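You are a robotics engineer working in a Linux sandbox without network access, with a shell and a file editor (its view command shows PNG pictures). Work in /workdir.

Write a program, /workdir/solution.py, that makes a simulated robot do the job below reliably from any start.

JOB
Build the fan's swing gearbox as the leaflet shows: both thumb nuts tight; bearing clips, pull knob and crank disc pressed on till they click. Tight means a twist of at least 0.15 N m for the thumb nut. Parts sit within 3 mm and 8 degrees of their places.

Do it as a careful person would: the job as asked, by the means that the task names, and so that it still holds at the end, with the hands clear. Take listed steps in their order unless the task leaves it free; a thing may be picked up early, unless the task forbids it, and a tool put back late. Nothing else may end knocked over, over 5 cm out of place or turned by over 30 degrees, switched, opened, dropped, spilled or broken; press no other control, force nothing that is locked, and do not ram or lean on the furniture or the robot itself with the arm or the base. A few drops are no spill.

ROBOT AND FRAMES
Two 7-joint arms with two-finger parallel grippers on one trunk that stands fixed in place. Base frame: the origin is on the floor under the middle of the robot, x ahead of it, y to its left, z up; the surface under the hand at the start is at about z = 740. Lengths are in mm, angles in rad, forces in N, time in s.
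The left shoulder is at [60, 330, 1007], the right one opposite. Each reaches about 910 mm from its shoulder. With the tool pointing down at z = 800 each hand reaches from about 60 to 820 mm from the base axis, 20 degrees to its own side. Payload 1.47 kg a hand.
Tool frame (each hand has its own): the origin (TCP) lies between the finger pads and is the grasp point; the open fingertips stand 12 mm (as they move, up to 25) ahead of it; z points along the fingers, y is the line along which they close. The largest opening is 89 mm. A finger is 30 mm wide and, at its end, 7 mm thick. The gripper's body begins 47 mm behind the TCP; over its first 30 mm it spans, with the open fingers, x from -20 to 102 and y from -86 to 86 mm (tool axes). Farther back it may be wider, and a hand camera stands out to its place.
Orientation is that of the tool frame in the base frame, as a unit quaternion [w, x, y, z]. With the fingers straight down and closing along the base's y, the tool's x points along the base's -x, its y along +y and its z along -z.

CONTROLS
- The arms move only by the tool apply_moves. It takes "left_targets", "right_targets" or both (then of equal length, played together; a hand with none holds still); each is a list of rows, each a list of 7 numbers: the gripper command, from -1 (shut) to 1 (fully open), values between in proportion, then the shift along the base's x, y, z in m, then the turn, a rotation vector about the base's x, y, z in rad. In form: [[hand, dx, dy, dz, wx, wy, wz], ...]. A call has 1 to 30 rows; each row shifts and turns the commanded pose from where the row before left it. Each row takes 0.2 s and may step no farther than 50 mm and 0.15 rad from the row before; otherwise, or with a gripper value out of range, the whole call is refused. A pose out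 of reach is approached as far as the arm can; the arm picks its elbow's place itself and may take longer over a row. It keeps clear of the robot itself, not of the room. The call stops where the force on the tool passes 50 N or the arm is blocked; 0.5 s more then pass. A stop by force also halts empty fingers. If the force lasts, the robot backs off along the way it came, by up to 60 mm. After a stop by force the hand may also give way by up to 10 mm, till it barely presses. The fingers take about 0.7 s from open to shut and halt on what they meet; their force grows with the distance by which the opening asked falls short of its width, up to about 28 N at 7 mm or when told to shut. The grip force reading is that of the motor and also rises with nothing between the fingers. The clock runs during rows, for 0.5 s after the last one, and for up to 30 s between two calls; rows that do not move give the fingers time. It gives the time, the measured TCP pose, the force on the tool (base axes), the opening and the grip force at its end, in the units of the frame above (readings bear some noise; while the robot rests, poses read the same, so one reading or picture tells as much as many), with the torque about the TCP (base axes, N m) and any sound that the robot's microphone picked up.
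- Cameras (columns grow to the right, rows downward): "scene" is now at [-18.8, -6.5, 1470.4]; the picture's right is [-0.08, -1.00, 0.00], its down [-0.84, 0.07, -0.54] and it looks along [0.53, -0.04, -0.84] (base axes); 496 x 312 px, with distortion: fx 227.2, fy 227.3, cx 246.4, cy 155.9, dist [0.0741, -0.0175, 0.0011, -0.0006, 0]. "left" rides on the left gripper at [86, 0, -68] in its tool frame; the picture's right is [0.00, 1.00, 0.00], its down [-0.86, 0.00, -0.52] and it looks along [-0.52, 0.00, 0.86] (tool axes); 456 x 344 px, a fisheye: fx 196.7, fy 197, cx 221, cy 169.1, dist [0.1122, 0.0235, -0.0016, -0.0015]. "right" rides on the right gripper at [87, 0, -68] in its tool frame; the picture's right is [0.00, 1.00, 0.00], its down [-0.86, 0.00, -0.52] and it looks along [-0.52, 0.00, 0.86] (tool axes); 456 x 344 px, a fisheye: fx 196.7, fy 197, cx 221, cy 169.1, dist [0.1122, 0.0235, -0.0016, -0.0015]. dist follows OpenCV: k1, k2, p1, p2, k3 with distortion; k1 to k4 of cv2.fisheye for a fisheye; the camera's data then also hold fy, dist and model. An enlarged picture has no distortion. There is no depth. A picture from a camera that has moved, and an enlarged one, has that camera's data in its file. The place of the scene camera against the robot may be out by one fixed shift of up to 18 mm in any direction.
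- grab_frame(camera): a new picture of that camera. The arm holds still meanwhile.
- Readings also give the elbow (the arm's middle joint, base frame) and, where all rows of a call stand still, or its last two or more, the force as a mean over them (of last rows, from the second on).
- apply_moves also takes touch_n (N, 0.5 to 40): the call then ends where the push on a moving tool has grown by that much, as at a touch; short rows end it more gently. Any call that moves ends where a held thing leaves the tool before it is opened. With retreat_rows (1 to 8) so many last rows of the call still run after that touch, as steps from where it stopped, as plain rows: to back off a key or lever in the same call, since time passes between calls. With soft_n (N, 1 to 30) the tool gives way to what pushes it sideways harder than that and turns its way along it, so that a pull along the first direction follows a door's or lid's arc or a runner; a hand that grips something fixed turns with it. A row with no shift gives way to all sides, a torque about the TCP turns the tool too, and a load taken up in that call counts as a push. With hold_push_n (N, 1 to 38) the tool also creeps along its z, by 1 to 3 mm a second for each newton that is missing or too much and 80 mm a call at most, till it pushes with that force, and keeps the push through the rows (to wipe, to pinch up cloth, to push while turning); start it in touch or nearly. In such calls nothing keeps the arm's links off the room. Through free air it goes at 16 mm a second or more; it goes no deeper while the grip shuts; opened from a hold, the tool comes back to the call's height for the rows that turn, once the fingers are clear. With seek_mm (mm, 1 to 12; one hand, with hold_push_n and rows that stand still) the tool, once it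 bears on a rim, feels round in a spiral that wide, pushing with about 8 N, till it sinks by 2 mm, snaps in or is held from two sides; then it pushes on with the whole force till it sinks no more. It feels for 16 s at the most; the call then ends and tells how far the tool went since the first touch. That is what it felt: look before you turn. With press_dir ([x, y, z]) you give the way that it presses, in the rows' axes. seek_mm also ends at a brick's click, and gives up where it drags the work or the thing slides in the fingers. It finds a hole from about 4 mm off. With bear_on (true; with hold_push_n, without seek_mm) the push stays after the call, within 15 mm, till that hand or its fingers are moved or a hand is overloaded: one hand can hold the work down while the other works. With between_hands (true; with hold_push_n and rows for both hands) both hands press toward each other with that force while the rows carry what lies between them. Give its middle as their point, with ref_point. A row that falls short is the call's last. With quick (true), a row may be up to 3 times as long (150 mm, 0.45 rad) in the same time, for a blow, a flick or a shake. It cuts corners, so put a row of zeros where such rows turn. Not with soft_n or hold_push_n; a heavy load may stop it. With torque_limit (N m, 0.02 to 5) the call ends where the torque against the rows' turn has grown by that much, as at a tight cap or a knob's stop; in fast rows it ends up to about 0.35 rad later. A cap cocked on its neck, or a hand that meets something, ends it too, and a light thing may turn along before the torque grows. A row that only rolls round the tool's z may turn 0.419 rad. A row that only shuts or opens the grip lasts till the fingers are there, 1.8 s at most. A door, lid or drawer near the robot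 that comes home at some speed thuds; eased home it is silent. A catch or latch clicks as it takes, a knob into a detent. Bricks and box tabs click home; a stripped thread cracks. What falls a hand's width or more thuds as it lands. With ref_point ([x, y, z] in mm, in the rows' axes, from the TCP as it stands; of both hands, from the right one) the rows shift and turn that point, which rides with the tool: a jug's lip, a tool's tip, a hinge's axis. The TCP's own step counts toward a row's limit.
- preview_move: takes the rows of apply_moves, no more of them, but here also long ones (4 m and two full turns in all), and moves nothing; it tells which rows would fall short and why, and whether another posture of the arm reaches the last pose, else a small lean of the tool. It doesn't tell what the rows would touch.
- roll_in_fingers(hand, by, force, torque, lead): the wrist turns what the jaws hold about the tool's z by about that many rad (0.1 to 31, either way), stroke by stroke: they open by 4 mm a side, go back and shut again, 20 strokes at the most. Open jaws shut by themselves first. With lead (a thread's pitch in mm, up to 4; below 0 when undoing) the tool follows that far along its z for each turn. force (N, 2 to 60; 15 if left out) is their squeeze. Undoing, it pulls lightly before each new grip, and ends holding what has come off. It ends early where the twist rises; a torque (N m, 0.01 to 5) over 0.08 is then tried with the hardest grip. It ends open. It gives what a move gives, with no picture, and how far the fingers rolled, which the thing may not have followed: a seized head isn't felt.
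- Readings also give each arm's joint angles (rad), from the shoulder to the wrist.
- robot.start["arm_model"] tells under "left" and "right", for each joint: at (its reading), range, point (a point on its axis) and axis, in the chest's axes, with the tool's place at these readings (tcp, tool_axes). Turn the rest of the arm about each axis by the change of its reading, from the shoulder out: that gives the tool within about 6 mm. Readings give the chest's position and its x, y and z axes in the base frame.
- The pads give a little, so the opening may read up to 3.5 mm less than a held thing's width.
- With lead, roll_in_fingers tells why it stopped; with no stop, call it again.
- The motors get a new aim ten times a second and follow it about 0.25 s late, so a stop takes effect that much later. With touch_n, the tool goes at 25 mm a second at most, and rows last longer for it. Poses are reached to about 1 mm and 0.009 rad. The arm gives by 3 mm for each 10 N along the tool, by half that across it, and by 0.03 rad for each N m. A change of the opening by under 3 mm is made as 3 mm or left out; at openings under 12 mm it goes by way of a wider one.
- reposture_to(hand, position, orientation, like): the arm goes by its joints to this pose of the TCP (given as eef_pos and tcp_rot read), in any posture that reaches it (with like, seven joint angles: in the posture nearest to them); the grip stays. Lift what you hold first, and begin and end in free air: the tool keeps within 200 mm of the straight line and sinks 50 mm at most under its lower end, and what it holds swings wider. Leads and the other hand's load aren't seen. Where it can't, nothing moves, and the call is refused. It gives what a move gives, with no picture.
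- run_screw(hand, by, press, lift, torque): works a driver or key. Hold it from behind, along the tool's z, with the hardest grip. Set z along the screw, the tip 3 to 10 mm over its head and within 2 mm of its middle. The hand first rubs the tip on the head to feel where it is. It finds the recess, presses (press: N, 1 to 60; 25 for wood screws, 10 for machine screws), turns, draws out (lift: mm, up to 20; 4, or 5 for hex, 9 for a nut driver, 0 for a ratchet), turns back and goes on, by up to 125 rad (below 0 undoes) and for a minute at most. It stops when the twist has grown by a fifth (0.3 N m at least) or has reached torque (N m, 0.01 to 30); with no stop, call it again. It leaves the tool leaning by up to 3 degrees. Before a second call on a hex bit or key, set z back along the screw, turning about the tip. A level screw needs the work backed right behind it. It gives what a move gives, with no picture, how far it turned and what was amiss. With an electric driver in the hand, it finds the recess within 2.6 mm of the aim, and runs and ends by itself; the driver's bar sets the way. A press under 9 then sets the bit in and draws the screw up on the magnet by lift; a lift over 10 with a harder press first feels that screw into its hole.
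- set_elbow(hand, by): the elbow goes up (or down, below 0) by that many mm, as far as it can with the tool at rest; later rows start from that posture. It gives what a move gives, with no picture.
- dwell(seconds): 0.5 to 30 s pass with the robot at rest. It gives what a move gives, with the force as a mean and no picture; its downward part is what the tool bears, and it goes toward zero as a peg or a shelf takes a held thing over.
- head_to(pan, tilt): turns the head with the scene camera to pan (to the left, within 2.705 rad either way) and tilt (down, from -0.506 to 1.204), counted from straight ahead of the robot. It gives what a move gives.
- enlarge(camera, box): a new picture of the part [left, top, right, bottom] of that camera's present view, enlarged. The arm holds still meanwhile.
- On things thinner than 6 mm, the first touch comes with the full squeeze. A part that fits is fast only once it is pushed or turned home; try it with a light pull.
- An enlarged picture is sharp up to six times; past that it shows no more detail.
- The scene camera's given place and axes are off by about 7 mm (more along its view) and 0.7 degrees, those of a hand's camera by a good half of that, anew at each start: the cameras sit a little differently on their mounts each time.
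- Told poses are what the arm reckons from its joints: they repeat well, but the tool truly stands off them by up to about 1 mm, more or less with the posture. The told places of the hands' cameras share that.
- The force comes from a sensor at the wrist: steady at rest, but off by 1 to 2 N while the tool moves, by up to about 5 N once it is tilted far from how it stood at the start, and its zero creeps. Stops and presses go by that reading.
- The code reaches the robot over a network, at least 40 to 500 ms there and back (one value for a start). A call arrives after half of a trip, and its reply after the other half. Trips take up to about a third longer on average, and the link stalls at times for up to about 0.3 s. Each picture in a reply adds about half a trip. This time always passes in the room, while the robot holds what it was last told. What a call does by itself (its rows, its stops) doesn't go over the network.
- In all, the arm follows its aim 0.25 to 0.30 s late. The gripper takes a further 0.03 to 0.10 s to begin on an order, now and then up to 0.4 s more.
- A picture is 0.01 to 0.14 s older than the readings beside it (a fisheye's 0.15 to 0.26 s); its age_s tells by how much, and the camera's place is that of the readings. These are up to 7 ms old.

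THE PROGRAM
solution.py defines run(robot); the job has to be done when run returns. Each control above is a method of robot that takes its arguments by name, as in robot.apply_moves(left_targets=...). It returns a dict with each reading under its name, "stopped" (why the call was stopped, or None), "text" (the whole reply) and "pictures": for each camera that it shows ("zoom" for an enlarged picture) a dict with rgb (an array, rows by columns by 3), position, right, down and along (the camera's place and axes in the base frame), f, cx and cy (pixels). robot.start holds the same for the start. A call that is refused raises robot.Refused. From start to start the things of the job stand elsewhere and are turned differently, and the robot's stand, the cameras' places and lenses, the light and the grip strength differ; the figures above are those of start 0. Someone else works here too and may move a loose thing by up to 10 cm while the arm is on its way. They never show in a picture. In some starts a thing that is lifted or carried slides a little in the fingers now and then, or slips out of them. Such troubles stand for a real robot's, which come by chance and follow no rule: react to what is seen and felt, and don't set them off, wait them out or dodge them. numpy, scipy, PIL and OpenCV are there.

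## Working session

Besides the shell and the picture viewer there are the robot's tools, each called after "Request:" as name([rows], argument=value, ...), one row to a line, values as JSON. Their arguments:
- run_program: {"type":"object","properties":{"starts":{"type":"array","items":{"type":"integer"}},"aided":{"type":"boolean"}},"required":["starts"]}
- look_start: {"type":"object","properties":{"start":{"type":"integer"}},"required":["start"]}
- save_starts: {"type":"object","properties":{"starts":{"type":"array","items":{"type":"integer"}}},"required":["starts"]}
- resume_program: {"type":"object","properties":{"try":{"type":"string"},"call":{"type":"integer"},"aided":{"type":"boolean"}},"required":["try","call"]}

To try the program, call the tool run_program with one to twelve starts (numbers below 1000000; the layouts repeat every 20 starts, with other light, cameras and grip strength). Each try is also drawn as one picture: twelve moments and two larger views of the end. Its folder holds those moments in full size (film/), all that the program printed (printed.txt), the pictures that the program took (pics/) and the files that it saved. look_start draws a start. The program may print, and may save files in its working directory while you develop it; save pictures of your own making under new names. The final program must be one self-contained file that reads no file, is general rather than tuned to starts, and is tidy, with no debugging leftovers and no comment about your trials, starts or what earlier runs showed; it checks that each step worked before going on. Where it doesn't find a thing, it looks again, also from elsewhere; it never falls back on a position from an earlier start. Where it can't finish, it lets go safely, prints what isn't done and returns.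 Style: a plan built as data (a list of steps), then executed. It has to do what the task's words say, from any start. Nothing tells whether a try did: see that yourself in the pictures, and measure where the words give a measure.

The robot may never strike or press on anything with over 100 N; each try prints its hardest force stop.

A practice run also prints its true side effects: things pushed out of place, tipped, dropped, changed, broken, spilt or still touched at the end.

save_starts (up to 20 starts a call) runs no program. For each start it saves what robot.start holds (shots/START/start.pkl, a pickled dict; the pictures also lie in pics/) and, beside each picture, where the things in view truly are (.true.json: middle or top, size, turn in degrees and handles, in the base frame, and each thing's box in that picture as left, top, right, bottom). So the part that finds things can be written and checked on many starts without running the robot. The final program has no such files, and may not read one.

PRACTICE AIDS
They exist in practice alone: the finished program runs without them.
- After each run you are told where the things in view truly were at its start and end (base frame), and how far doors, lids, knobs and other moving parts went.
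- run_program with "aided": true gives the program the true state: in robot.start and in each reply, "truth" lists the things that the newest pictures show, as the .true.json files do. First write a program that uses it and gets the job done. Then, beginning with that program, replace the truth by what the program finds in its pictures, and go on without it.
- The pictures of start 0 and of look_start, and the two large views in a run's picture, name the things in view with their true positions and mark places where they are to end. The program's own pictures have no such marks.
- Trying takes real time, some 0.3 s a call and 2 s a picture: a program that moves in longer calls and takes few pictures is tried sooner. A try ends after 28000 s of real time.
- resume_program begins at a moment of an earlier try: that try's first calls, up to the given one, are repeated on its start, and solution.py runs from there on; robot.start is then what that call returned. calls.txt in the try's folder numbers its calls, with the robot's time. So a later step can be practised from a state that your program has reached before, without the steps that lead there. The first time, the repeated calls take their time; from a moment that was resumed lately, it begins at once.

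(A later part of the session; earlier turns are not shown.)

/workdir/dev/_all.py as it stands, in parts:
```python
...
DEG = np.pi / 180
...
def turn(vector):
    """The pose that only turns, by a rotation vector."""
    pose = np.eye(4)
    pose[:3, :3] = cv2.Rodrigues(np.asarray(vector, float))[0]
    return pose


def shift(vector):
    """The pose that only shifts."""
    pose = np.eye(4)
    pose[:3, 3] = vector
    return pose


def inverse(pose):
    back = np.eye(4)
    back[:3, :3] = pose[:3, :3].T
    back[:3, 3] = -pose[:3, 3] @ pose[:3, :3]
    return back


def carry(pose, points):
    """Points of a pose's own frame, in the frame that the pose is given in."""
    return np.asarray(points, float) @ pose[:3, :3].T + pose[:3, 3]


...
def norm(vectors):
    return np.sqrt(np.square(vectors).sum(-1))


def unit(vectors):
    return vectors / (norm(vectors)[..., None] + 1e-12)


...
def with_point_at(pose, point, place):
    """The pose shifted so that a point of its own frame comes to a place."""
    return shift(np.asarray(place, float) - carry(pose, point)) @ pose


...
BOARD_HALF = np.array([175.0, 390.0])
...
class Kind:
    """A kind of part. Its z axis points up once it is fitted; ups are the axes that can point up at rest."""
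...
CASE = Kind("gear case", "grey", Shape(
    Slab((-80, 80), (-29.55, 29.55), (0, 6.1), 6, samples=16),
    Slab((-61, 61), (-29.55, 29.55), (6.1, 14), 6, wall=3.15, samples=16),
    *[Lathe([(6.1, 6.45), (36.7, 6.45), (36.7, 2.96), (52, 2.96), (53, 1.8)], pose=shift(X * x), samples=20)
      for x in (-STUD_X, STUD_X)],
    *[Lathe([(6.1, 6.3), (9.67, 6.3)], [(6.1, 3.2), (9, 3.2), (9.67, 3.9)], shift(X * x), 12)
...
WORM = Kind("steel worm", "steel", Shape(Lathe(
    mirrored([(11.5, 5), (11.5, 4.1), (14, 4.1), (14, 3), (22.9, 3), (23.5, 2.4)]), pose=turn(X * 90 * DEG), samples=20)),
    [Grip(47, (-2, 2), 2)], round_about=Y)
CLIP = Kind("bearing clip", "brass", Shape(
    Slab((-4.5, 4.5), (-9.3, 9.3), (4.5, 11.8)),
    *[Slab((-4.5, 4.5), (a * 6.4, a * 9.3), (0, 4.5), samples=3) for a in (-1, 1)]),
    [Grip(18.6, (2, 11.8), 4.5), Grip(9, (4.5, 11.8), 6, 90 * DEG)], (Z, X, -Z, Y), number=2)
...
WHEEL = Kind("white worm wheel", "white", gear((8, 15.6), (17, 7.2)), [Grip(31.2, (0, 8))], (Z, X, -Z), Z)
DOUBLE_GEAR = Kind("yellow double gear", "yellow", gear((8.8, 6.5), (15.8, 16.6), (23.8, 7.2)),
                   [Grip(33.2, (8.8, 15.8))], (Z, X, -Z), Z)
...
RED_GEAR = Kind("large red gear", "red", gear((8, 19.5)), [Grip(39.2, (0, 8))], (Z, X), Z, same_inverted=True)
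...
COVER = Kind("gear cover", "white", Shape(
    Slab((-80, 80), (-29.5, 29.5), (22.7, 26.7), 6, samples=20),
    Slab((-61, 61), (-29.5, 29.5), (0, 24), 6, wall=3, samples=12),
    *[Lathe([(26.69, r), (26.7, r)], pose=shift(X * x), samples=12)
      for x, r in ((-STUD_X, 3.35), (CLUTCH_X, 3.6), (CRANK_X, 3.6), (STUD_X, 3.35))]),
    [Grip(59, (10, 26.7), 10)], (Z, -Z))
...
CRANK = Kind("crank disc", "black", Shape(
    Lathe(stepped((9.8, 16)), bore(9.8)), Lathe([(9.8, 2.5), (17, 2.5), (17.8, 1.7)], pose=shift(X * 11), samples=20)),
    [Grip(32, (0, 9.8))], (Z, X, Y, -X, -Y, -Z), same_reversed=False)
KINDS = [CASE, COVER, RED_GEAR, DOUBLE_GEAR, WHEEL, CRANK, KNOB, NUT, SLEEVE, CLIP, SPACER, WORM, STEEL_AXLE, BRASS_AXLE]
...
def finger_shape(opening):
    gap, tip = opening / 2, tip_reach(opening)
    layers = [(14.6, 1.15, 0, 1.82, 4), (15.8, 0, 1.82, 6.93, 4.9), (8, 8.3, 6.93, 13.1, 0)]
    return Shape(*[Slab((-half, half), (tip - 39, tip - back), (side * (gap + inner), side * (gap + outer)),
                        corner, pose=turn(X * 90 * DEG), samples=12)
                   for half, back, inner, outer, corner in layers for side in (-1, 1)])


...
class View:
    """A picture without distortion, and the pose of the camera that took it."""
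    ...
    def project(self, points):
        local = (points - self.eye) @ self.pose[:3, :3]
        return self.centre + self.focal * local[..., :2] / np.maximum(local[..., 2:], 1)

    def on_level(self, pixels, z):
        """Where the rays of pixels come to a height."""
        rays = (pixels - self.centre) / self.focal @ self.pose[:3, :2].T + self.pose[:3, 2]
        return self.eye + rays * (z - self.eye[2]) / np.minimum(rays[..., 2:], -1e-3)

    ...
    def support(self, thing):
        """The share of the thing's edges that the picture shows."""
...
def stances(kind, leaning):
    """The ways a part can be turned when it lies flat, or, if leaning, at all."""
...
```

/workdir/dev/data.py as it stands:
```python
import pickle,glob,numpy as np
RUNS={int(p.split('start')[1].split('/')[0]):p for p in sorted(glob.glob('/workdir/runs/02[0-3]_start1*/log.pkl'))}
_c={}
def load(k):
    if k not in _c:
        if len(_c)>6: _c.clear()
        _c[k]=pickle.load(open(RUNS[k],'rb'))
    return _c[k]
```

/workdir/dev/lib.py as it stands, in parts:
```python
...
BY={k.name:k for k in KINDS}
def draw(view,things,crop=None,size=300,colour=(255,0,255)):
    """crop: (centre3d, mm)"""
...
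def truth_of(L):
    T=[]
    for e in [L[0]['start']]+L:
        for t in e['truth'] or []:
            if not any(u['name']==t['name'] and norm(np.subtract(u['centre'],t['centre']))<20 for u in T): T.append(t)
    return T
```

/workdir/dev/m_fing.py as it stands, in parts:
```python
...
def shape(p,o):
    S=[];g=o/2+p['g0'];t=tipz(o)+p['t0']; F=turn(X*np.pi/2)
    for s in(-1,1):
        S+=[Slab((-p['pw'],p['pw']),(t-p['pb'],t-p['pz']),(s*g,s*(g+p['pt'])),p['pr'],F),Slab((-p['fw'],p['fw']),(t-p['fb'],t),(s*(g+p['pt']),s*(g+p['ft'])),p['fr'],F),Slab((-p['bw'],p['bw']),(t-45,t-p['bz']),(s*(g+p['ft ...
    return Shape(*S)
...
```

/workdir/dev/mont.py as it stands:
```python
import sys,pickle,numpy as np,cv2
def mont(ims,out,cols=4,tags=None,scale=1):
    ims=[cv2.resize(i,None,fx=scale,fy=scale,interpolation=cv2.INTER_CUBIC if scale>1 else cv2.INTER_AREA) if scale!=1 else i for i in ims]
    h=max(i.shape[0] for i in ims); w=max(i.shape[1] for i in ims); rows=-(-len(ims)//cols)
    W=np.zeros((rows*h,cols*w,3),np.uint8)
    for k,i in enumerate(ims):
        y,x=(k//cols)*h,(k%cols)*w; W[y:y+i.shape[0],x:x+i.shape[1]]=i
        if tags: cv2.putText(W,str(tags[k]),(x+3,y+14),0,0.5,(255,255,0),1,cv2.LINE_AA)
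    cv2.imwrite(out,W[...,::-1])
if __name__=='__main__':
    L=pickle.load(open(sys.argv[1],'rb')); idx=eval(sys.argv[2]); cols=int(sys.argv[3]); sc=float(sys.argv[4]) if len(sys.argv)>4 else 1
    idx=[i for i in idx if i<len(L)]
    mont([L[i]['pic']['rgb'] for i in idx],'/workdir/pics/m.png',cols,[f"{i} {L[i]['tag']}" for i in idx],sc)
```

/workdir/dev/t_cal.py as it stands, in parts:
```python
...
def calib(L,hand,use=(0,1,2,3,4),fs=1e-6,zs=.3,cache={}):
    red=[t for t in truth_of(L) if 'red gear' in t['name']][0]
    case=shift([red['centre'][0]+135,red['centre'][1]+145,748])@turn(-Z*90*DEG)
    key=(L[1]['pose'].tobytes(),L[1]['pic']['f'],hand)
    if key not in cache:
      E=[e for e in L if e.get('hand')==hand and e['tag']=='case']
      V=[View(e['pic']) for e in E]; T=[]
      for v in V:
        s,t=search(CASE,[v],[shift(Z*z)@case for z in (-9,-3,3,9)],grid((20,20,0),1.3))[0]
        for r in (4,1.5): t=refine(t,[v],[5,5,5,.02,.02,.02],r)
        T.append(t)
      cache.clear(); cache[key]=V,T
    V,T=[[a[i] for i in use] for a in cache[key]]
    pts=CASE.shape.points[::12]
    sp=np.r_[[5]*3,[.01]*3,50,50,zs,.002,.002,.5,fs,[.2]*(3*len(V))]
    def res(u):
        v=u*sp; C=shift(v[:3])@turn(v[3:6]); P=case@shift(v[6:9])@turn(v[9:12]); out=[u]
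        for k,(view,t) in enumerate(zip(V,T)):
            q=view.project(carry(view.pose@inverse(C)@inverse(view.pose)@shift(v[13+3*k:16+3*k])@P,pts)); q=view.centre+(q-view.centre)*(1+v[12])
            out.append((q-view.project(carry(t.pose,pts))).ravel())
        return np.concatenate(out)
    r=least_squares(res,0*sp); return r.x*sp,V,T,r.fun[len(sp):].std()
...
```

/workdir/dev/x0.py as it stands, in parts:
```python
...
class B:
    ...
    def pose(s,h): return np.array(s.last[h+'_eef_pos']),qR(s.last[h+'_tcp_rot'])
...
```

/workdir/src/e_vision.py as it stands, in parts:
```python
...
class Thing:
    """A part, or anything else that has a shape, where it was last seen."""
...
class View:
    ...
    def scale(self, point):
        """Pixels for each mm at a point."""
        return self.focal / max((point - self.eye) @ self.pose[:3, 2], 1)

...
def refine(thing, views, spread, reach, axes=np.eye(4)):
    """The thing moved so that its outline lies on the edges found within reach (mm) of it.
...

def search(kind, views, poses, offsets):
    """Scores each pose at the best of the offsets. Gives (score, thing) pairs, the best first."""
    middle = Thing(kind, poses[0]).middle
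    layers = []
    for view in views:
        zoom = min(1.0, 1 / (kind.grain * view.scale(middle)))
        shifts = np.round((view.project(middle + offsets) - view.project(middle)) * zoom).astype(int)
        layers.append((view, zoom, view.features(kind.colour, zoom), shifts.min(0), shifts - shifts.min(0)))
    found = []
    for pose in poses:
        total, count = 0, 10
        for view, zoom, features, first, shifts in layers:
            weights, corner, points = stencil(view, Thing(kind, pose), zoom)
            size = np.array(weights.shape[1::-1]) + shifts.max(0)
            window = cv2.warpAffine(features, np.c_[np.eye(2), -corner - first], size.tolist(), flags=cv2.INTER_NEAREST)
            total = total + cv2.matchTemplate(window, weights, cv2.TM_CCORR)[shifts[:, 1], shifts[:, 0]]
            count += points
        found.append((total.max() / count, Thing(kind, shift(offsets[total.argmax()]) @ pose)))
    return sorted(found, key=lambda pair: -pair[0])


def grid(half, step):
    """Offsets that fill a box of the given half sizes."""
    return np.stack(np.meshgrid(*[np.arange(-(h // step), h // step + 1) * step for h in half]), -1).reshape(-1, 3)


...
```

View /workdir/pics/m.png

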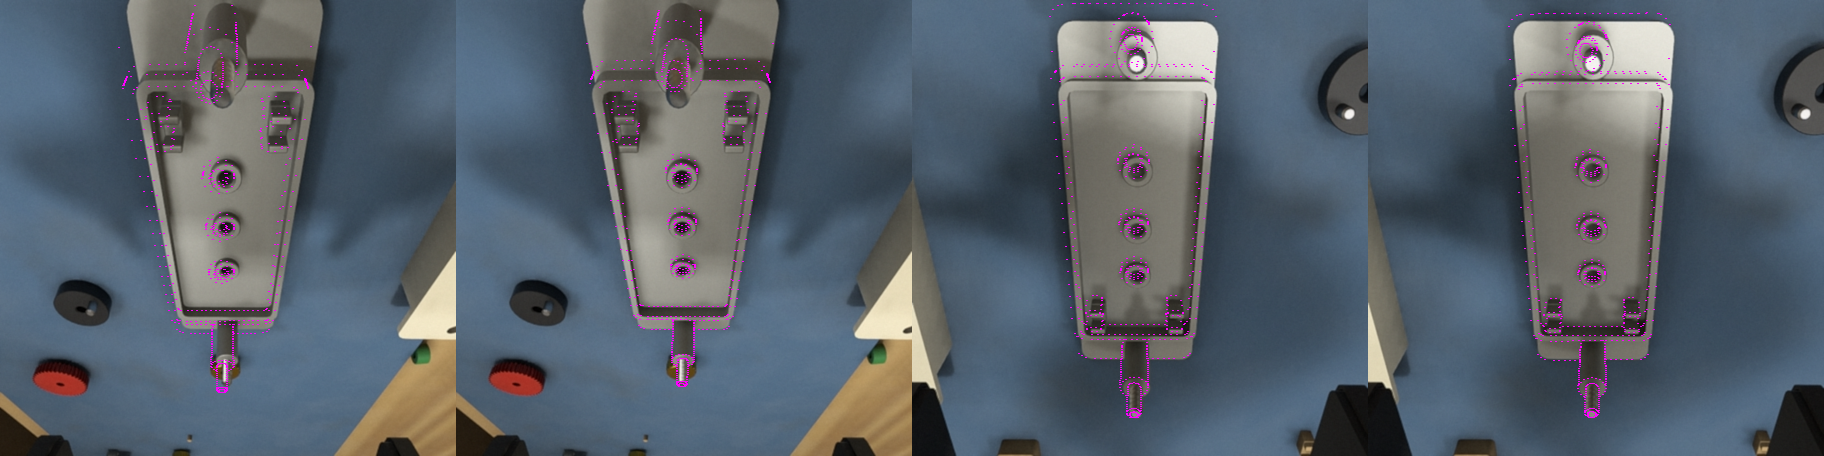

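```bash
cd /workdir && python3 - <<'E'
s=open('src/e_vision.py').read()
s=s.replace("def search(kind, views, poses, offsets):","def search(kind, views, poses, offsets, grain):").replace("1 / (kind.grain * view.scale(middle))","1 / (grain * view.scale(middle))")
open('src/e_vision.py','w').write(s)
s=open('dev/t_cal.py').read()
a=s.index("        s,t=search"); b=s.index("        T.append(t)")
s=s[:a]+'''        ray=unit(case[:3,3]+Z*15-v.eye); t=Thing(CASE,case)
        for g,n in ((2.5,25),(1,4)):
            R=search(CASE,[v],[shift(ray*z)@t.pose for z in np.arange(-18,19,4)],grid((n,n,0),g/2)@v.pose[:3,:3].T,g); t=R[0][1]
        t=max([refine(t,[v],[5,5,5,.02,.02,.02],3) for _,t in R[:3]],key=v.support)
        t=refine(t,[v],[5,5,5,.02,.02,.02],1)
'''+s[b:]
open('dev/t_cal.py','w').write(s)
E
cd dev; python3 t_cal.py
```

```text
101 left [-0.88 -0.57 -8.83] [-0.12  3.58 -1.42] [ 0.1  -0.49  0.06] [-1.7  -0.65  3.06] 0.19 0.73 0.08 f%-0.05 z 0.31 notilt [ 0.41 -0.02  0.09] 2.7
101 right [0.74 3.49 3.33] [-0.18 12.36 -4.95] [-0.1  -0.17  0.07] [-1.77 -1.98  0.21] 0.33 0.7 0.24 f%0.06 z 0.34 notilt [1.09 0.6  0.  ] 2.6
100 left [-3.93 -0.99 -2.22] [-3.18 -0.64  3.86] [ 0.42  0.25 -0.12] [-0.38 -0.92 -2.67] 0.58 0.67 0.15 f%0.13 z -0.62 notilt [-0.34  0.31 -0.11] 2.7
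100 right [-2.06 -1.24 -3.87] [0.58 4.74 3.38] [-0.54  0.5   0.05] [-1.13  0.6  -2.11] 0.34 0.66 0.12 f%0.16 z 0.23 notilt [0.21 0.35 0.04] 2.7
102 left [2.44 2.31 4.03] [ 0.13  1.53 -2.95] [-0.15  0.23  0.04] [-1.04  0.65  2.51] 0.13 0.75 0.06 f%-0.06 z 0.21 notilt [ 0.12  0.2  -0.01] 2.7
102 right [-2.62  4.58  1.08] [-5.14 -1.05  3.6 ] [ 0.28 -0.37 -0.07] [-3.55 -0.67  1.21] 0.19 0.67 0.16 f%-0.05 z -0.36 notilt [-0.3   0.66 -0.13] 2.7
103 left [-0.61 -0.3  -8.97] [ 1.25 -0.32  2.62] [-0.04  0.1   0.1 ] [-0.24 -0.35 -0.95] 0.2 0.74 0.1 f%0.12 z 0.48 notilt [-0.25 -0.03  0.15] 2.8
103 right [-1.12  3.99 -3.46] [7.23 0.9  2.84] [-0.46  0.21  0.21] [0.1  0.08 5.05] 0.3 0.71 0.12 f%0.30 z 1.07 notilt [0.03 0.06 0.29] 2.7
104 left [4.8  2.74 0.91] [-2.55 -0.01  3.18] [-0.81  0.01  0.03] [-1.44  1.34 -1.96] 0.32 0.72 0.12 f%-0.07 z 0.18 notilt [-0.52  0.08 -0.03] 2.7
104 right [-1.21  0.34  0.65] [-4.35  2.86  3.57] [-0.38 -0.82 -0.28] [-2.32 -0.92  4.1 ] 0.36 0.68 0.16 f%-0.02 z -1.41 notilt [-0.03  0.47 -0.34] 2.8
105 left [ 1.15 -2.64 -5.28] [-1.5  10.66 -2.25] [-0.23 -0.04  0.21] [-0.85  0.47  0.67] 0.22 0.73 0.07 f%0.14 z 1.08 notilt [ 0.61 -0.11  0.28] 2.7
105 right [-3.94  1.56  3.28] [-2.47 -3.56 -5.03] [-0.3   0.25  0.05] [-1.83  0.2  -3.68] 0.26 0.74 0.17 f%0.05 z 0.25 notilt [ 0.35  0.66 -0.02] 2.7
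107 left [ 5.43  0.9  -3.65] [-0.07  0.98  6.06] [ 0.06  0.06 -0.2 ] [-0.31  0.24 -1.1 ] 0.27 0.75 0.09 f%0.14 z -1.02 notilt [-0.64  0.01 -0.16] 2.7
107 right [ -5.41  -3.2  -15.23] [-2.02 -1.43 -6.93] [-0.1  -0.04  0.09] [-0.06  0.62  3.93] 0.27 0.74 0.12 f%0.17 z 0.46 notilt [0.53 0.02 0.16] 2.6
108 left [-0.94  0.7   0.64] [-4.89  5.25  0.96] [ 0.13 -0.22 -0.11] [-1.   -1.49  2.65] 0.21 0.73 0.1 f%-0.15 z -0.54 notilt [ 0.22  0.19 -0.19] 2.6
108 right [-3.81  0.34 -2.97] [-3.76 -7.87  0.39] [ 1.37  0.76 -0.25] [-1.26 -1.93 -2.97] 0.36 0.68 0.16 f%0.25 z -1.29 notilt [-0.25  0.47 -0.19] 2.6
109 left [ 1.36 -2.28  3.68] [-4.37  1.48 -7.61] [ 0.44 -0.13  0.03] [-1.42 -1.52  3.02] 0.2 0.7 0.08 f%0.00 z 0.16 notilt [0.58 0.12 0.01] 2.6
109 right [2.56 2.92 2.42] [-7.4  -5.96 -5.22] [-0.09 -0.3  -0.12] [-1.48 -1.6  -2.98] 0.16 0.73 0.13 f%0.04 z -0.63 notilt [-0.07  0.41 -0.15] 2.7
```

```bash
cd /workdir/dev && cat > t.py <<'E'
from lib import *
CAL=pickle.load(open('cal.pkl','rb'))
ims=[]
for k in RUNS:
  L=load(k)
  for hand in ('left','right'):
    o=[]
    for e in [e for e in L if e.get('hand')==hand and e['tag']=='fingers']:
        v=View(e['pic'],CAL[k,hand]); t=Thing(Kind('f','black',finger_shape(e['opening'])),e['pose'])
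        for r in (2,1): t=refine(t,[v],[2,2,2,1e-4,1e-4,1e-4],r)
        o+=[(inverse(e['pose'])@t.pose)[:3,3],round(v.support(t),2),e['opening']]
        if k==102 and len(ims)<2: ims.append(draw(v,[t],size=900))
    print(k,hand,*o)
mont(ims,'../pics/m.png',2)
E
python3 t.py
```

```text
101 left [ 0.63  0.03 -0.89] 0.64 11.7 [-0.05  0.04 -0.19] 0.57 44.9 [ 0.01  0.08 -0.18] 0.52 88.9
101 right [ 1.32  0.14 -0.21] 0.65 11.7 [0.65 0.12 0.47] 0.6 44.9 [0.75 0.11 0.43] 0.64 88.4
100 left [ 0.96 -0.36  0.35] 0.6 12.0 [ 0.73 -0.38  0.65] 0.57 44.9 [ 0.42 -0.4   0.91] 0.54 88.8
100 right [1.15 0.17 0.28] 0.64 12.0 [0.84 0.13 0.58] 0.58 44.9 [0.77 0.1  0.69] 0.52 88.8
102 left [ 0.92 -0.01  0.08] 0.66 11.9 [ 0.53 -0.01  0.51] 0.6 44.9 [0.36 0.02 0.62] 0.64 88.8
102 right [ 1.4  -0.14 -0.3 ] 0.63 11.6 [ 0.67 -0.01  0.49] 0.58 44.9 [ 0.83 -0.01  0.4 ] 0.57 88.4
103 left [ 0.62 -0.07 -0.38] 0.6 12.2 [ 1.03 -0.18 -0.4 ] 0.58 44.8 [ 0.58 -0.17  0.02] 0.53 89.0
103 right [ 0.92 -0.1  -0.07] 0.62 12.2 [ 0.97 -0.11 -0.04] 0.6 44.8 [ 0.51 -0.06  0.61] 0.6 89.0
104 left [ 1.18 -0.08 -0.38] 0.63 11.6 [ 0.41 -0.14  0.45] 0.59 44.9 [ 0.32 -0.16  0.43] 0.6 88.8
104 right [ 0.69  0.21 -0.29] 0.64 12.0 [ 0.49  0.19 -0.04] 0.6 44.9 [0.29 0.19 0.1 ] 0.6 88.8
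105 left [ 1.07 -0.3  -0.46] 0.65 12.0 [ 0.7  -0.3  -0.05] 0.58 44.9 [ 0.61 -0.29  0.07] 0.54 88.8
105 right [ 1.22 -0.21  0.3 ] 0.64 12.0 [ 0.79 -0.21  0.54] 0.61 44.9 [ 0.93 -0.27  0.73] 0.63 88.8
107 left [ 1.23  0.15 -0.1 ] 0.64 11.5 [0.95 0.14 0.09] 0.6 44.4 [ 0.63 -0.02  0.32] 0.59 88.3
107 right [ 1.3  -0.07 -0.26] 0.63 12.0 [ 1.02 -0.06  0.03] 0.6 44.9 [ 0.94 -0.01  0.15] 0.56 88.3
108 left [ 1.12  0.07 -0.24] 0.65 11.6 [0.72 0.1  0.18] 0.58 45.6 [0.72 0.13 0.28] 0.58 88.8
108 right [1.16 0.03 0.07] 0.63 12.0 [1.02 0.04 0.29] 0.59 44.8 [0.77 0.05 0.7 ] 0.55 88.8
109 left [ 0.7  -0.52 -0.04] 0.67 11.8 [ 0.76 -0.41 -0.11] 0.57 44.5 [ 0.13 -0.53  0.47] 0.57 88.9
109 right [ 1.19 -0.02  0.32] 0.64 11.8 [ 0.81 -0.07  0.77] 0.6 44.8 [ 0.71 -0.1   0.95] 0.63 88.9
```

View /workdir/pics/m.png

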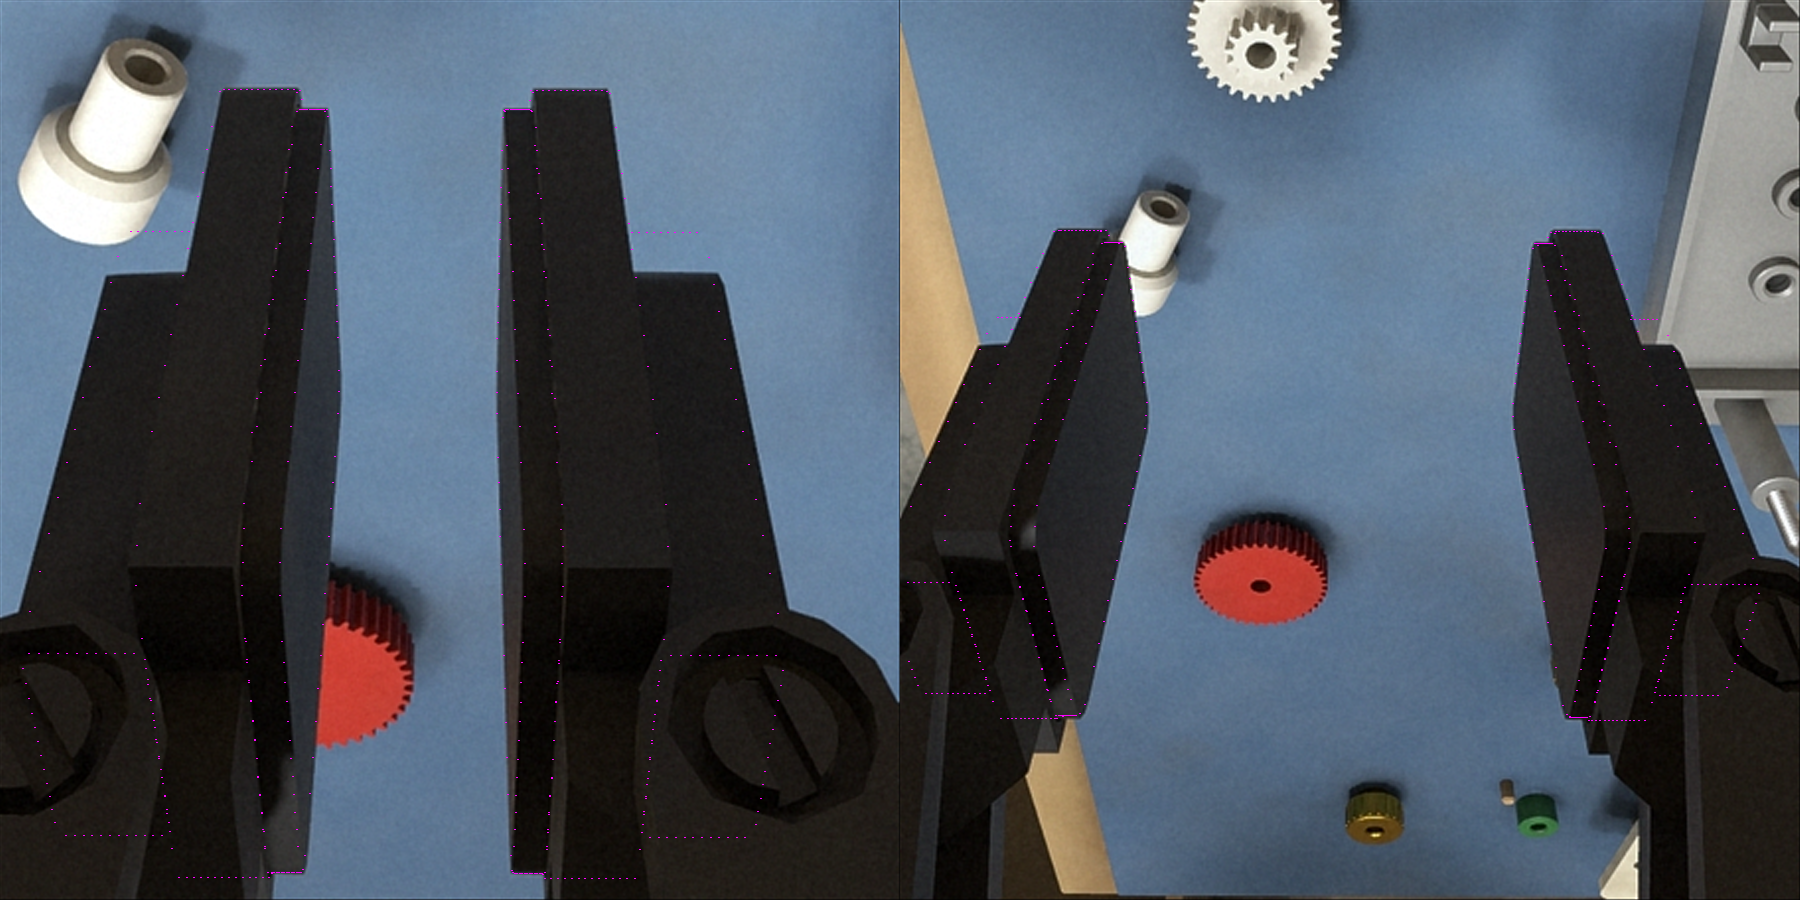

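```bash
cd /workdir/dev && cat > t_boot.py <<'E'
from lib import *
CAL=pickle.load(open('cal.pkl','rb'))
for k in KINDS: t=time.time(); print(k.name,len(stances(k,False)),len(stances(k,True)) if k.shape.reach<40 else 0,round(time.time()-t,1),end='; ')
ims=[];tags=[];GT={}
for k in RUNS:
  L=load(k)
  for i,e in enumerate(L[:-1]):
    if e['tag'] in BY and L[i+1]['tag']==e['tag'] and norm(e['P']-L[i+1]['P'])<1:
        kind=BY[e['tag']]; V=[View(x['pic'],CAL[k,x['hand']]) for x in L[i:i+2]]; t0=time.time()
        R=search(kind,V,[with_point_at(p,kind.shape.middle,e['P']) for p in stances(kind,kind not in (COVER,CLIP,CRANK) or (k,kind)==(108,CRANK))],grid((3,3,3),kind.grain/1.5),kind.grain)
        T=[refine(t,V,[3,3,3,.2,.2,.2],3*kind.grain) for _,t in R[:4]]
        t=max(T,key=lambda t:sum(v.support(t) for v in V)); t=refine(t,V,[3,3,3,.2,.2,.2],1)
        GT[k,i]=t.pose
        s=np.array([v.support(t) for v in V])
        if norm(t.middle-e['P'])>1.5 or s.min()<.45: print(k,i,kind.name,t.middle-e['P'],round(np.degrees(np.arccos(t.pose[2,2]))),round(R[0][0],2),s,round(time.time()-t0,1)); ims+=[draw(v,[t],(e['P'],kind.shape.reach*2.6),220) for v in V]; tags+=[f'{k} {i}','']
pickle.dump(GT,open('gt.pkl','wb'))
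mont(ims[:48],'../pics/m.png',8,tags)
E
python3 t_boot.py
```

```text
gear case 50 0 0.0; gear cover 50 0 0.0; large red gear 26 131 1.1; yellow double gear 50 247 1.0; white worm wheel 52 262 1.0; crank disc 300 5700 2.7; pull knob 48 216 0.9; thumb nut 36 126 0.6; clutch sleeve 14 43 0.5; bearing clip 96 1100 1.1; gear spacer 16 52 0.5; steel worm 25 131 0.8; long steel axle 26 131 1.0; short brass axle 25 116 1.0; 101 17 white worm wheel [ 0.15 -1.32 -4.81] 179 0.44 [0.66 0.33] 1.3
101 19 steel worm [ 2.06 -2.89 -7.16] 89 0.24 [0.36 0.46] 0.7
101 49 large red gear [0.03 1.47 0.82] 153 0.55 [0.41 0.65] 0.5
101 51 crank disc [-0.05 -0.78 -6.29] 178 0.68 [0.78 0.74] 1.6
100 15 yellow double gear [ 1.13 -1.17 -0.46] 175 0.32 [0.43 0.37] 1.4
100 21 short brass axle [-0.12  0.72  1.47] 1 0.52 [0.81 0.63] 0.4
100 23 long steel axle [ 0.33 -1.32 -1.15] 1 0.47 [0.7 0.7] 0.4
100 25 long steel axle [ 0.25 -0.36 -1.75] 0 0.48 [0.74 0.75] 0.4
100 27 steel worm [ 2.51  0.48 -3.59] 91 0.26 [0.33 0.44] 0.7
100 48 white worm wheel [-0.54 -2.62  2.46] 160 0.46 [0.51 0.43] 1.2
100 50 thumb nut [ 0.52  1.18 -2.13] 1 0.82 [0.64 0.73] 0.6
100 56 crank disc [ 0.75  0.68 -1.58] 1 0.7 [0.73 0.76] 1.6
102 19 yellow double gear [-0.91 -0.22  0.87] 6 0.33 [0.44 0.49] 1.4
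102 46 white worm wheel [-0.16 -0.08  0.77] 177 0.48 [0.7  0.43] 1.2
102 52 large red gear [-0.4   1.56  0.14] 154 0.56 [0.43 0.66] 0.5
103 15 steel worm [ 2.33  0.9  -2.85] 90 0.29 [0.38 0.46] 0.6
103 19 long steel axle [0.34 0.56 1.85] 0 0.42 [0.71 0.76] 0.4
103 25 bearing clip [ 0.38 -1.21 -1.52] 89 0.46 [0.67 0.78] 0.4
103 45 clutch sleeve [0.48 0.04 1.46] 1 0.73 [0.44 0.78] 0.2
103 49 yellow double gear [ 1.72 -2.49  3.23] 11 0.28 [0.43 0.44] 1.4
103 51 crank disc [ 0.35 -0.07 -7.8 ] 178 0.73 [0.84 0.79] 1.6
103 53 large red gear [-0.56  1.37  0.4 ] 153 0.53 [0.42 0.65] 0.5
104 19 long steel axle [0.03 1.36 1.47] 0 0.54 [0.8  0.76] 0.4
104 21 white worm wheel [-2.72 -0.54 -0.98] 176 0.51 [0.65 0.4 ] 1.2
104 29 steel worm [ 1.37 -0.72  2.29] 89 0.23 [0.41 0.31] 0.7
104 50 yellow double gear [-0.45  0.28 -3.34] 180 0.31 [0.48 0.34] 1.4
104 58 large red gear [-1.65  1.53  0.2 ] 152 0.54 [0.41 0.63] 0.5
105 15 yellow double gear [-1.22  0.08  0.65] 6 0.28 [0.38 0.49] 1.3
105 50 steel worm [ 0.79 -2.48  1.5 ] 135 0.23 [0.42 0.46] 0.7
105 56 large red gear [-0.05  2.37  0.19] 152 0.51 [0.4  0.62] 0.5
107 13 white worm wheel [ 0.24 -1.28 -0.97] 160 0.46 [0.54 0.51] 1.2
107 19 gear spacer [0.63 0.1  2.69] 1 0.83 [0.79 0.85] 0.3
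107 21 short brass axle [0.14 0.63 2.32] 1 0.58 [0.91 0.68] 0.4
107 23 yellow double gear [0.41 3.07 1.89] 15 0.29 [0.42 0.45] 1.4
107 25 long steel axle [-0.02 -1.96 -2.26] 0 0.49 [0.49 0.76] 0.4
107 45 pull knob [-0.23  0.2   1.52] 89 0.45 [0.78 0.73] 1.2
108 15 steel worm [ 1.39  0.82 -1.53] 134 0.23 [0.43 0.44] 0.7
108 17 yellow double gear [0.62 2.39 1.9 ] 11 0.31 [0.43 0.43] 1.4
108 21 thumb nut [0.15 0.37 1.69] 1 0.89 [0.7  0.83] 0.6
108 23 gear spacer [0.04 0.46 1.8 ] 1 0.75 [0.83 0.82] 0.3
108 54 large red gear [0.06 1.26 0.15] 152 0.54 [0.41 0.64] 0.6
108 56 thumb nut [ 0.26 -1.   -1.33] 2 0.79 [0.72 0.75] 0.6
109 17 steel worm [ 2.29 -2.41 -5.86] 91 0.25 [0.34 0.49] 0.7
109 19 long steel axle [ 0.13 -1.19 -1.03] 1 0.48 [0.46 0.73] 0.4
109 21 long steel axle [-0.01 -0.32  1.69] 0 0.51 [0.72 0.78] 0.4
109 27 yellow double gear [-0.79 -1.34  0.44] 5 0.3 [0.41 0.44] 1.4
109 55 large red gear [-0.64 -0.04 -1.45] 5 0.5 [0.55 0.5 ] 0.6
```

View /workdir/pics/m.png

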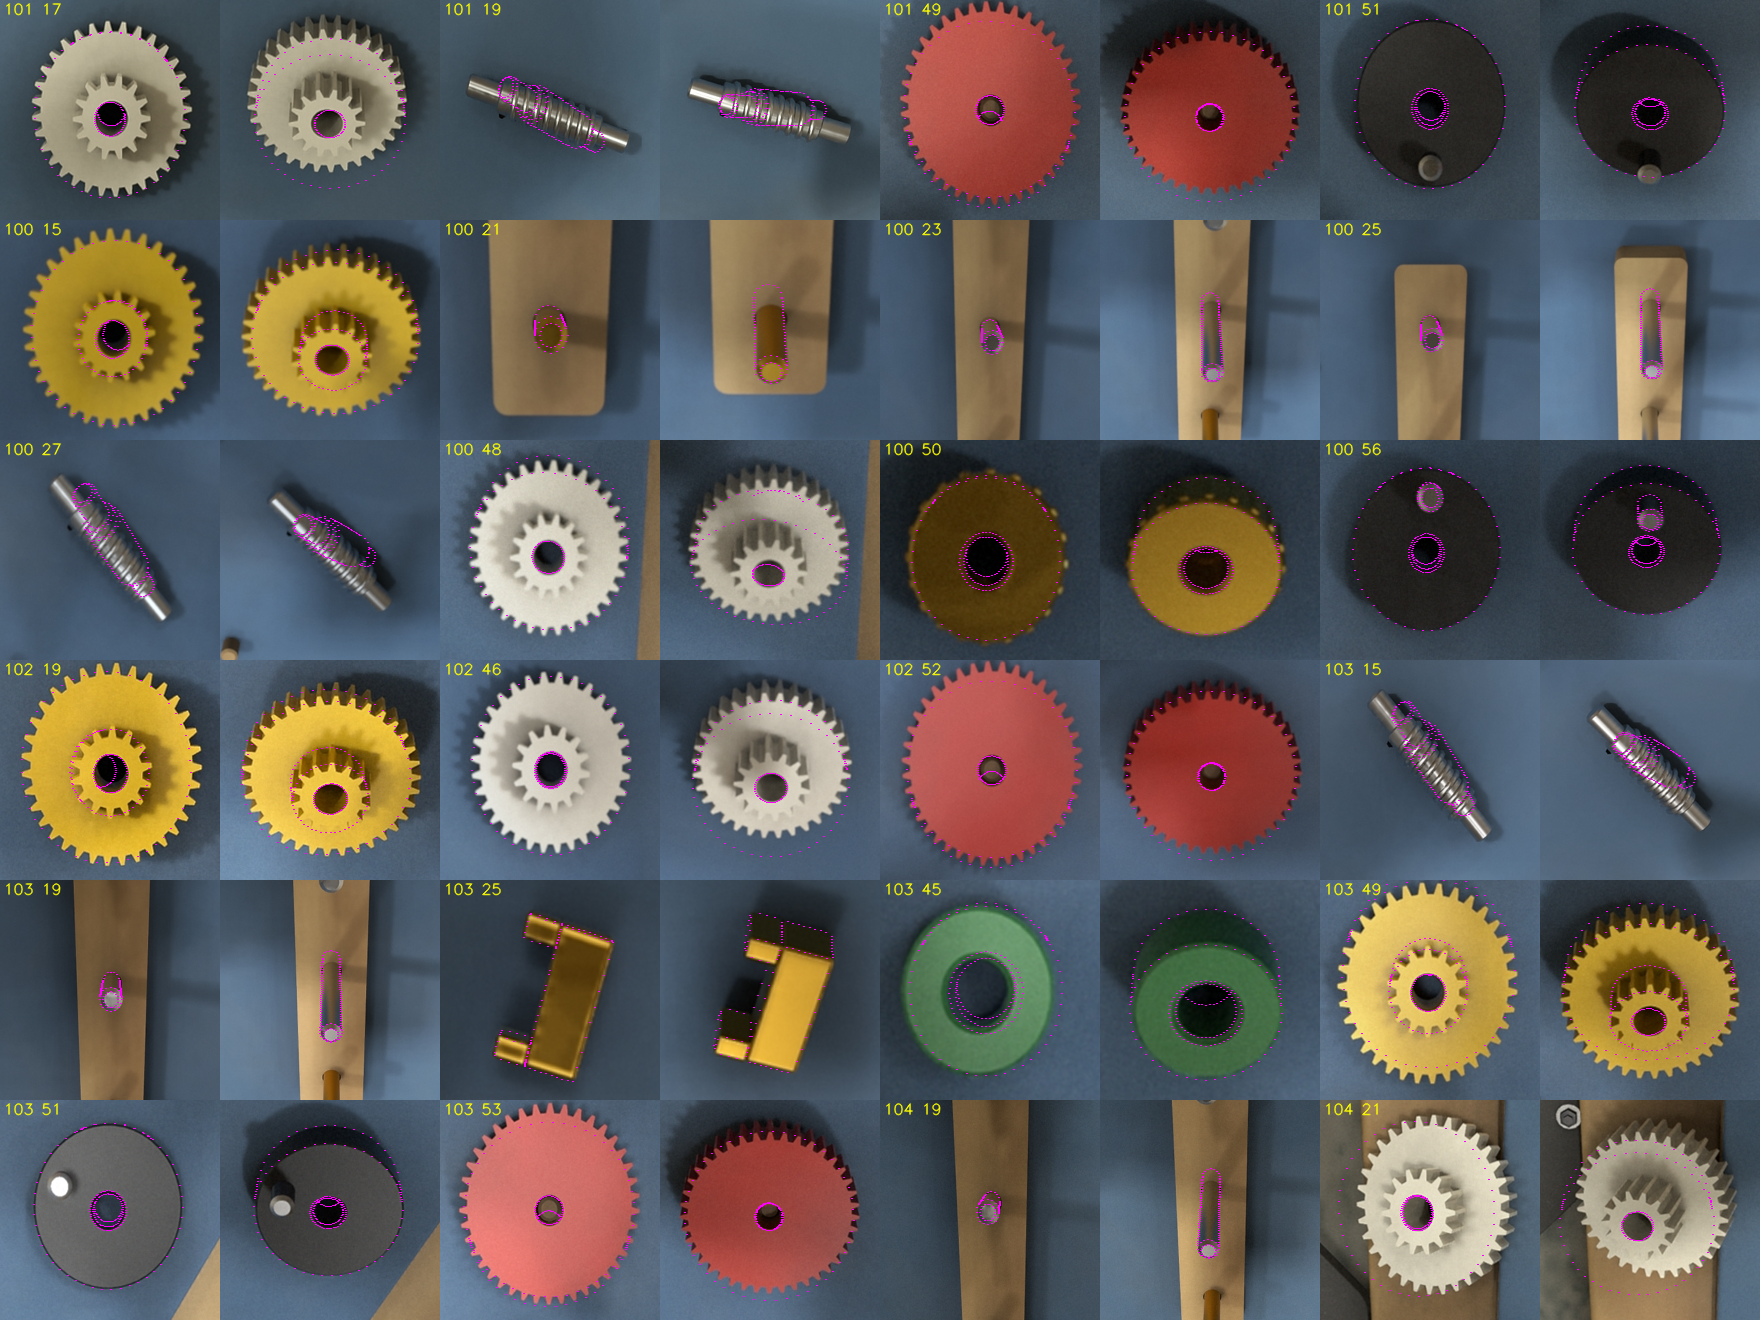

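```bash
cd /workdir/dev && cat > t_col.py <<'E'
from lib import *
CAL=pickle.load(open('cal.pkl','rb')); GT=pickle.load(open('gt.pkl','rb'))
S={}; BLUE={}
rng=np.random.default_rng(0)
def add(n,px,g,m=300):
    if len(px): S.setdefault(n,[]).append(px[rng.integers(len(px),size=m)]*g)
def sil(v,t):
    b=np.zeros(v.rgb.shape[:2],np.uint8)
    for h in t.kind.shape.hulls: cv2.fillConvexPoly(b,cv2.convexHull(np.round(v.project(carry(t.pose,h))).astype(np.int32)),1)
    return b
for k in RUNS:
  L=load(k); T=truth_of(L); red=[t for t in T if 'red gear' in t['name']][0]; case=np.array([red['centre'][0]+135,red['centre'][1]+145,748]); board=case-X*35
  pix=np.stack(np.meshgrid(np.arange(456),np.arange(456)),-1)
  for hand in ('left','right'):
    B=[]
    for e in L:
      if e.get('hand')==hand and e['tag']=='case':
        v=View(e['pic'],CAL[k,hand]); P=v.on_level(pix,748); on=(np.abs(P[...,:2]-board[:2])<BOARD_HALF-10).all(-1)&(v.rgb[...,2]>v.rgb[...,0]*1.15)&(v.rgb[...,1]>60)
        B.append(np.median(v.rgb[on]/v.rgb[on][:,1:2],0))
    b=np.median(B,0); BLUE[k,hand]=b; print(k,hand,b,np.std(B,0),end=' | ')
    g=np.array([.76,1,1.27])/b
    for i,e in enumerate(L):
      if e.get('hand')!=hand: continue
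      v=View(e['pic'],CAL[k,hand])
      if e['tag']=='tile' or e['tag'] in BY:
        P=v.on_level(pix,748); d=np.abs(P[...,:2]-board[:2])-BOARD_HALF; free=np.ones((456,456),bool)
        for t in T:
            if t['name'] in BY: free&=norm(P[...,:2]-v.on_level(v.project(np.array(t['centre'])),748)[:2])>BY[t['name']].shape.reach*1.1+2
        free&=(norm(P[...,:2]-case[:2])>100)&(np.abs(P[...,:2]-case[:2]-[75,215])>[25,75]).any(-1)
        add('board',v.rgb[(d<-6).all(-1)&free],g,100); add('wood',v.rgb[(d>8).any(-1)&(d<24).all(-1)&free],g,100)
      if e['tag']=='case': add('case',v.rgb[cv2.erode(sil(v,Thing(CASE,shift(case)@turn(-Z*90*DEG))),np.ones((9,9)))>0],g)
      j=i if (k,i) in GT else i-1
      if (k,j) in GT:
        kind=BY[e['tag']]; pose=GT[k,j]; tr=min([t for t in T if t['name']==kind.name],key=lambda t:norm(t['centre']-e['P']))
        if kind in (WHEEL,DOUBLE_GEAR,RED_GEAR,WORM): pose=with_point_at(turn(Z*tr['turn']*DEG if 'turn' in tr else Z*[v for n,v in tr.items() if 'yaw' in n or 'turn' in n][0]*DEG),kind.shape.middle,e['P'])
        add(kind.name,v.rgb[cv2.erode(sil(v,Thing(kind,pose)),np.ones((13,13)) if kind in (WHEEL,DOUBLE_GEAR,RED_GEAR,WORM) else np.ones((5,5)))>0],g)
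pickle.dump(BLUE,open('blue.pkl','wb')); S={n:np.vstack(s) for n,s in S.items()}; pickle.dump(S,open('cols.pkl','wb'))
ims=[];tags=[]
for n,s in S.items():
    l=np.log(s+6); a=(l[:,0]-l[:,2]); b=l[:,1]-(l[:,0]+l[:,2])/2
    im=np.full((450,300,3),200,np.uint8)
    for x in np.arange(-1,3,.5): im[:,int((x+1)*75)]=150 if x else 0
    for y in np.arange(-.5,1,.25): im[int(110-y*110)]=150 if y else 0
    for y in (0,50,100,150,200,250): im[int(449-y*.95)]=150
    x=np.clip((a+1)*75,0,299).astype(int)
    im[np.clip(110-b*110,0,199).astype(int),x]=(200,0,0); im[np.clip(449-s[:,1]*.95,200,449).astype(int),x]=(0,0,200)
    cv2.putText(im,n,(100,195),0,.5,(0,0,0)); ims.append(im)
mont(ims,'../pics/m.png',6)
E
python3 t_col.py
```

```text
101 left [0.8  1.   1.14] [0. 0. 0.] | 101 right [0.81 1.   1.16] [0. 0. 0.] | 100 left [0.77 1.   1.24] [0. 0. 0.] | 100 right [0.8  1.   1.21] [0. 0. 0.] | 102 left [0.79 1.   1.22] [0. 0. 0.] | 102 right [0.8  1.   1.23] [0. 0. 0.] | 103 left [0.81 1.   1.2 ] [0. 0. 0.] | 103 right [0.79 1.   1.21] [0. 0. 0.] | 104 left [0.81 1.   1.17] [0. 0. 0.] | 104 right [0.86 1.   1.13] [0. 0. 0.] | 105 left [0.81 1.   1.24] [0. 0. 0.] | 105 right [0.81 1.   1.25] [0. 0. 0.] | 107 left [0.8  1.   1.22] [0. 0. 0.] | 107 right [0.86 1.   1.22] [0. 0. 0.] | 108 left [0.86 1.   1.16] [0. 0. 0.] | 108 right [0.81 1.   1.19] [0. 0. 0.] | 109 left [0.8 1.  1.2] [0. 0. 0.] | 109 right [0.82 1.   1.18] [0. 0. 0.] | 
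```

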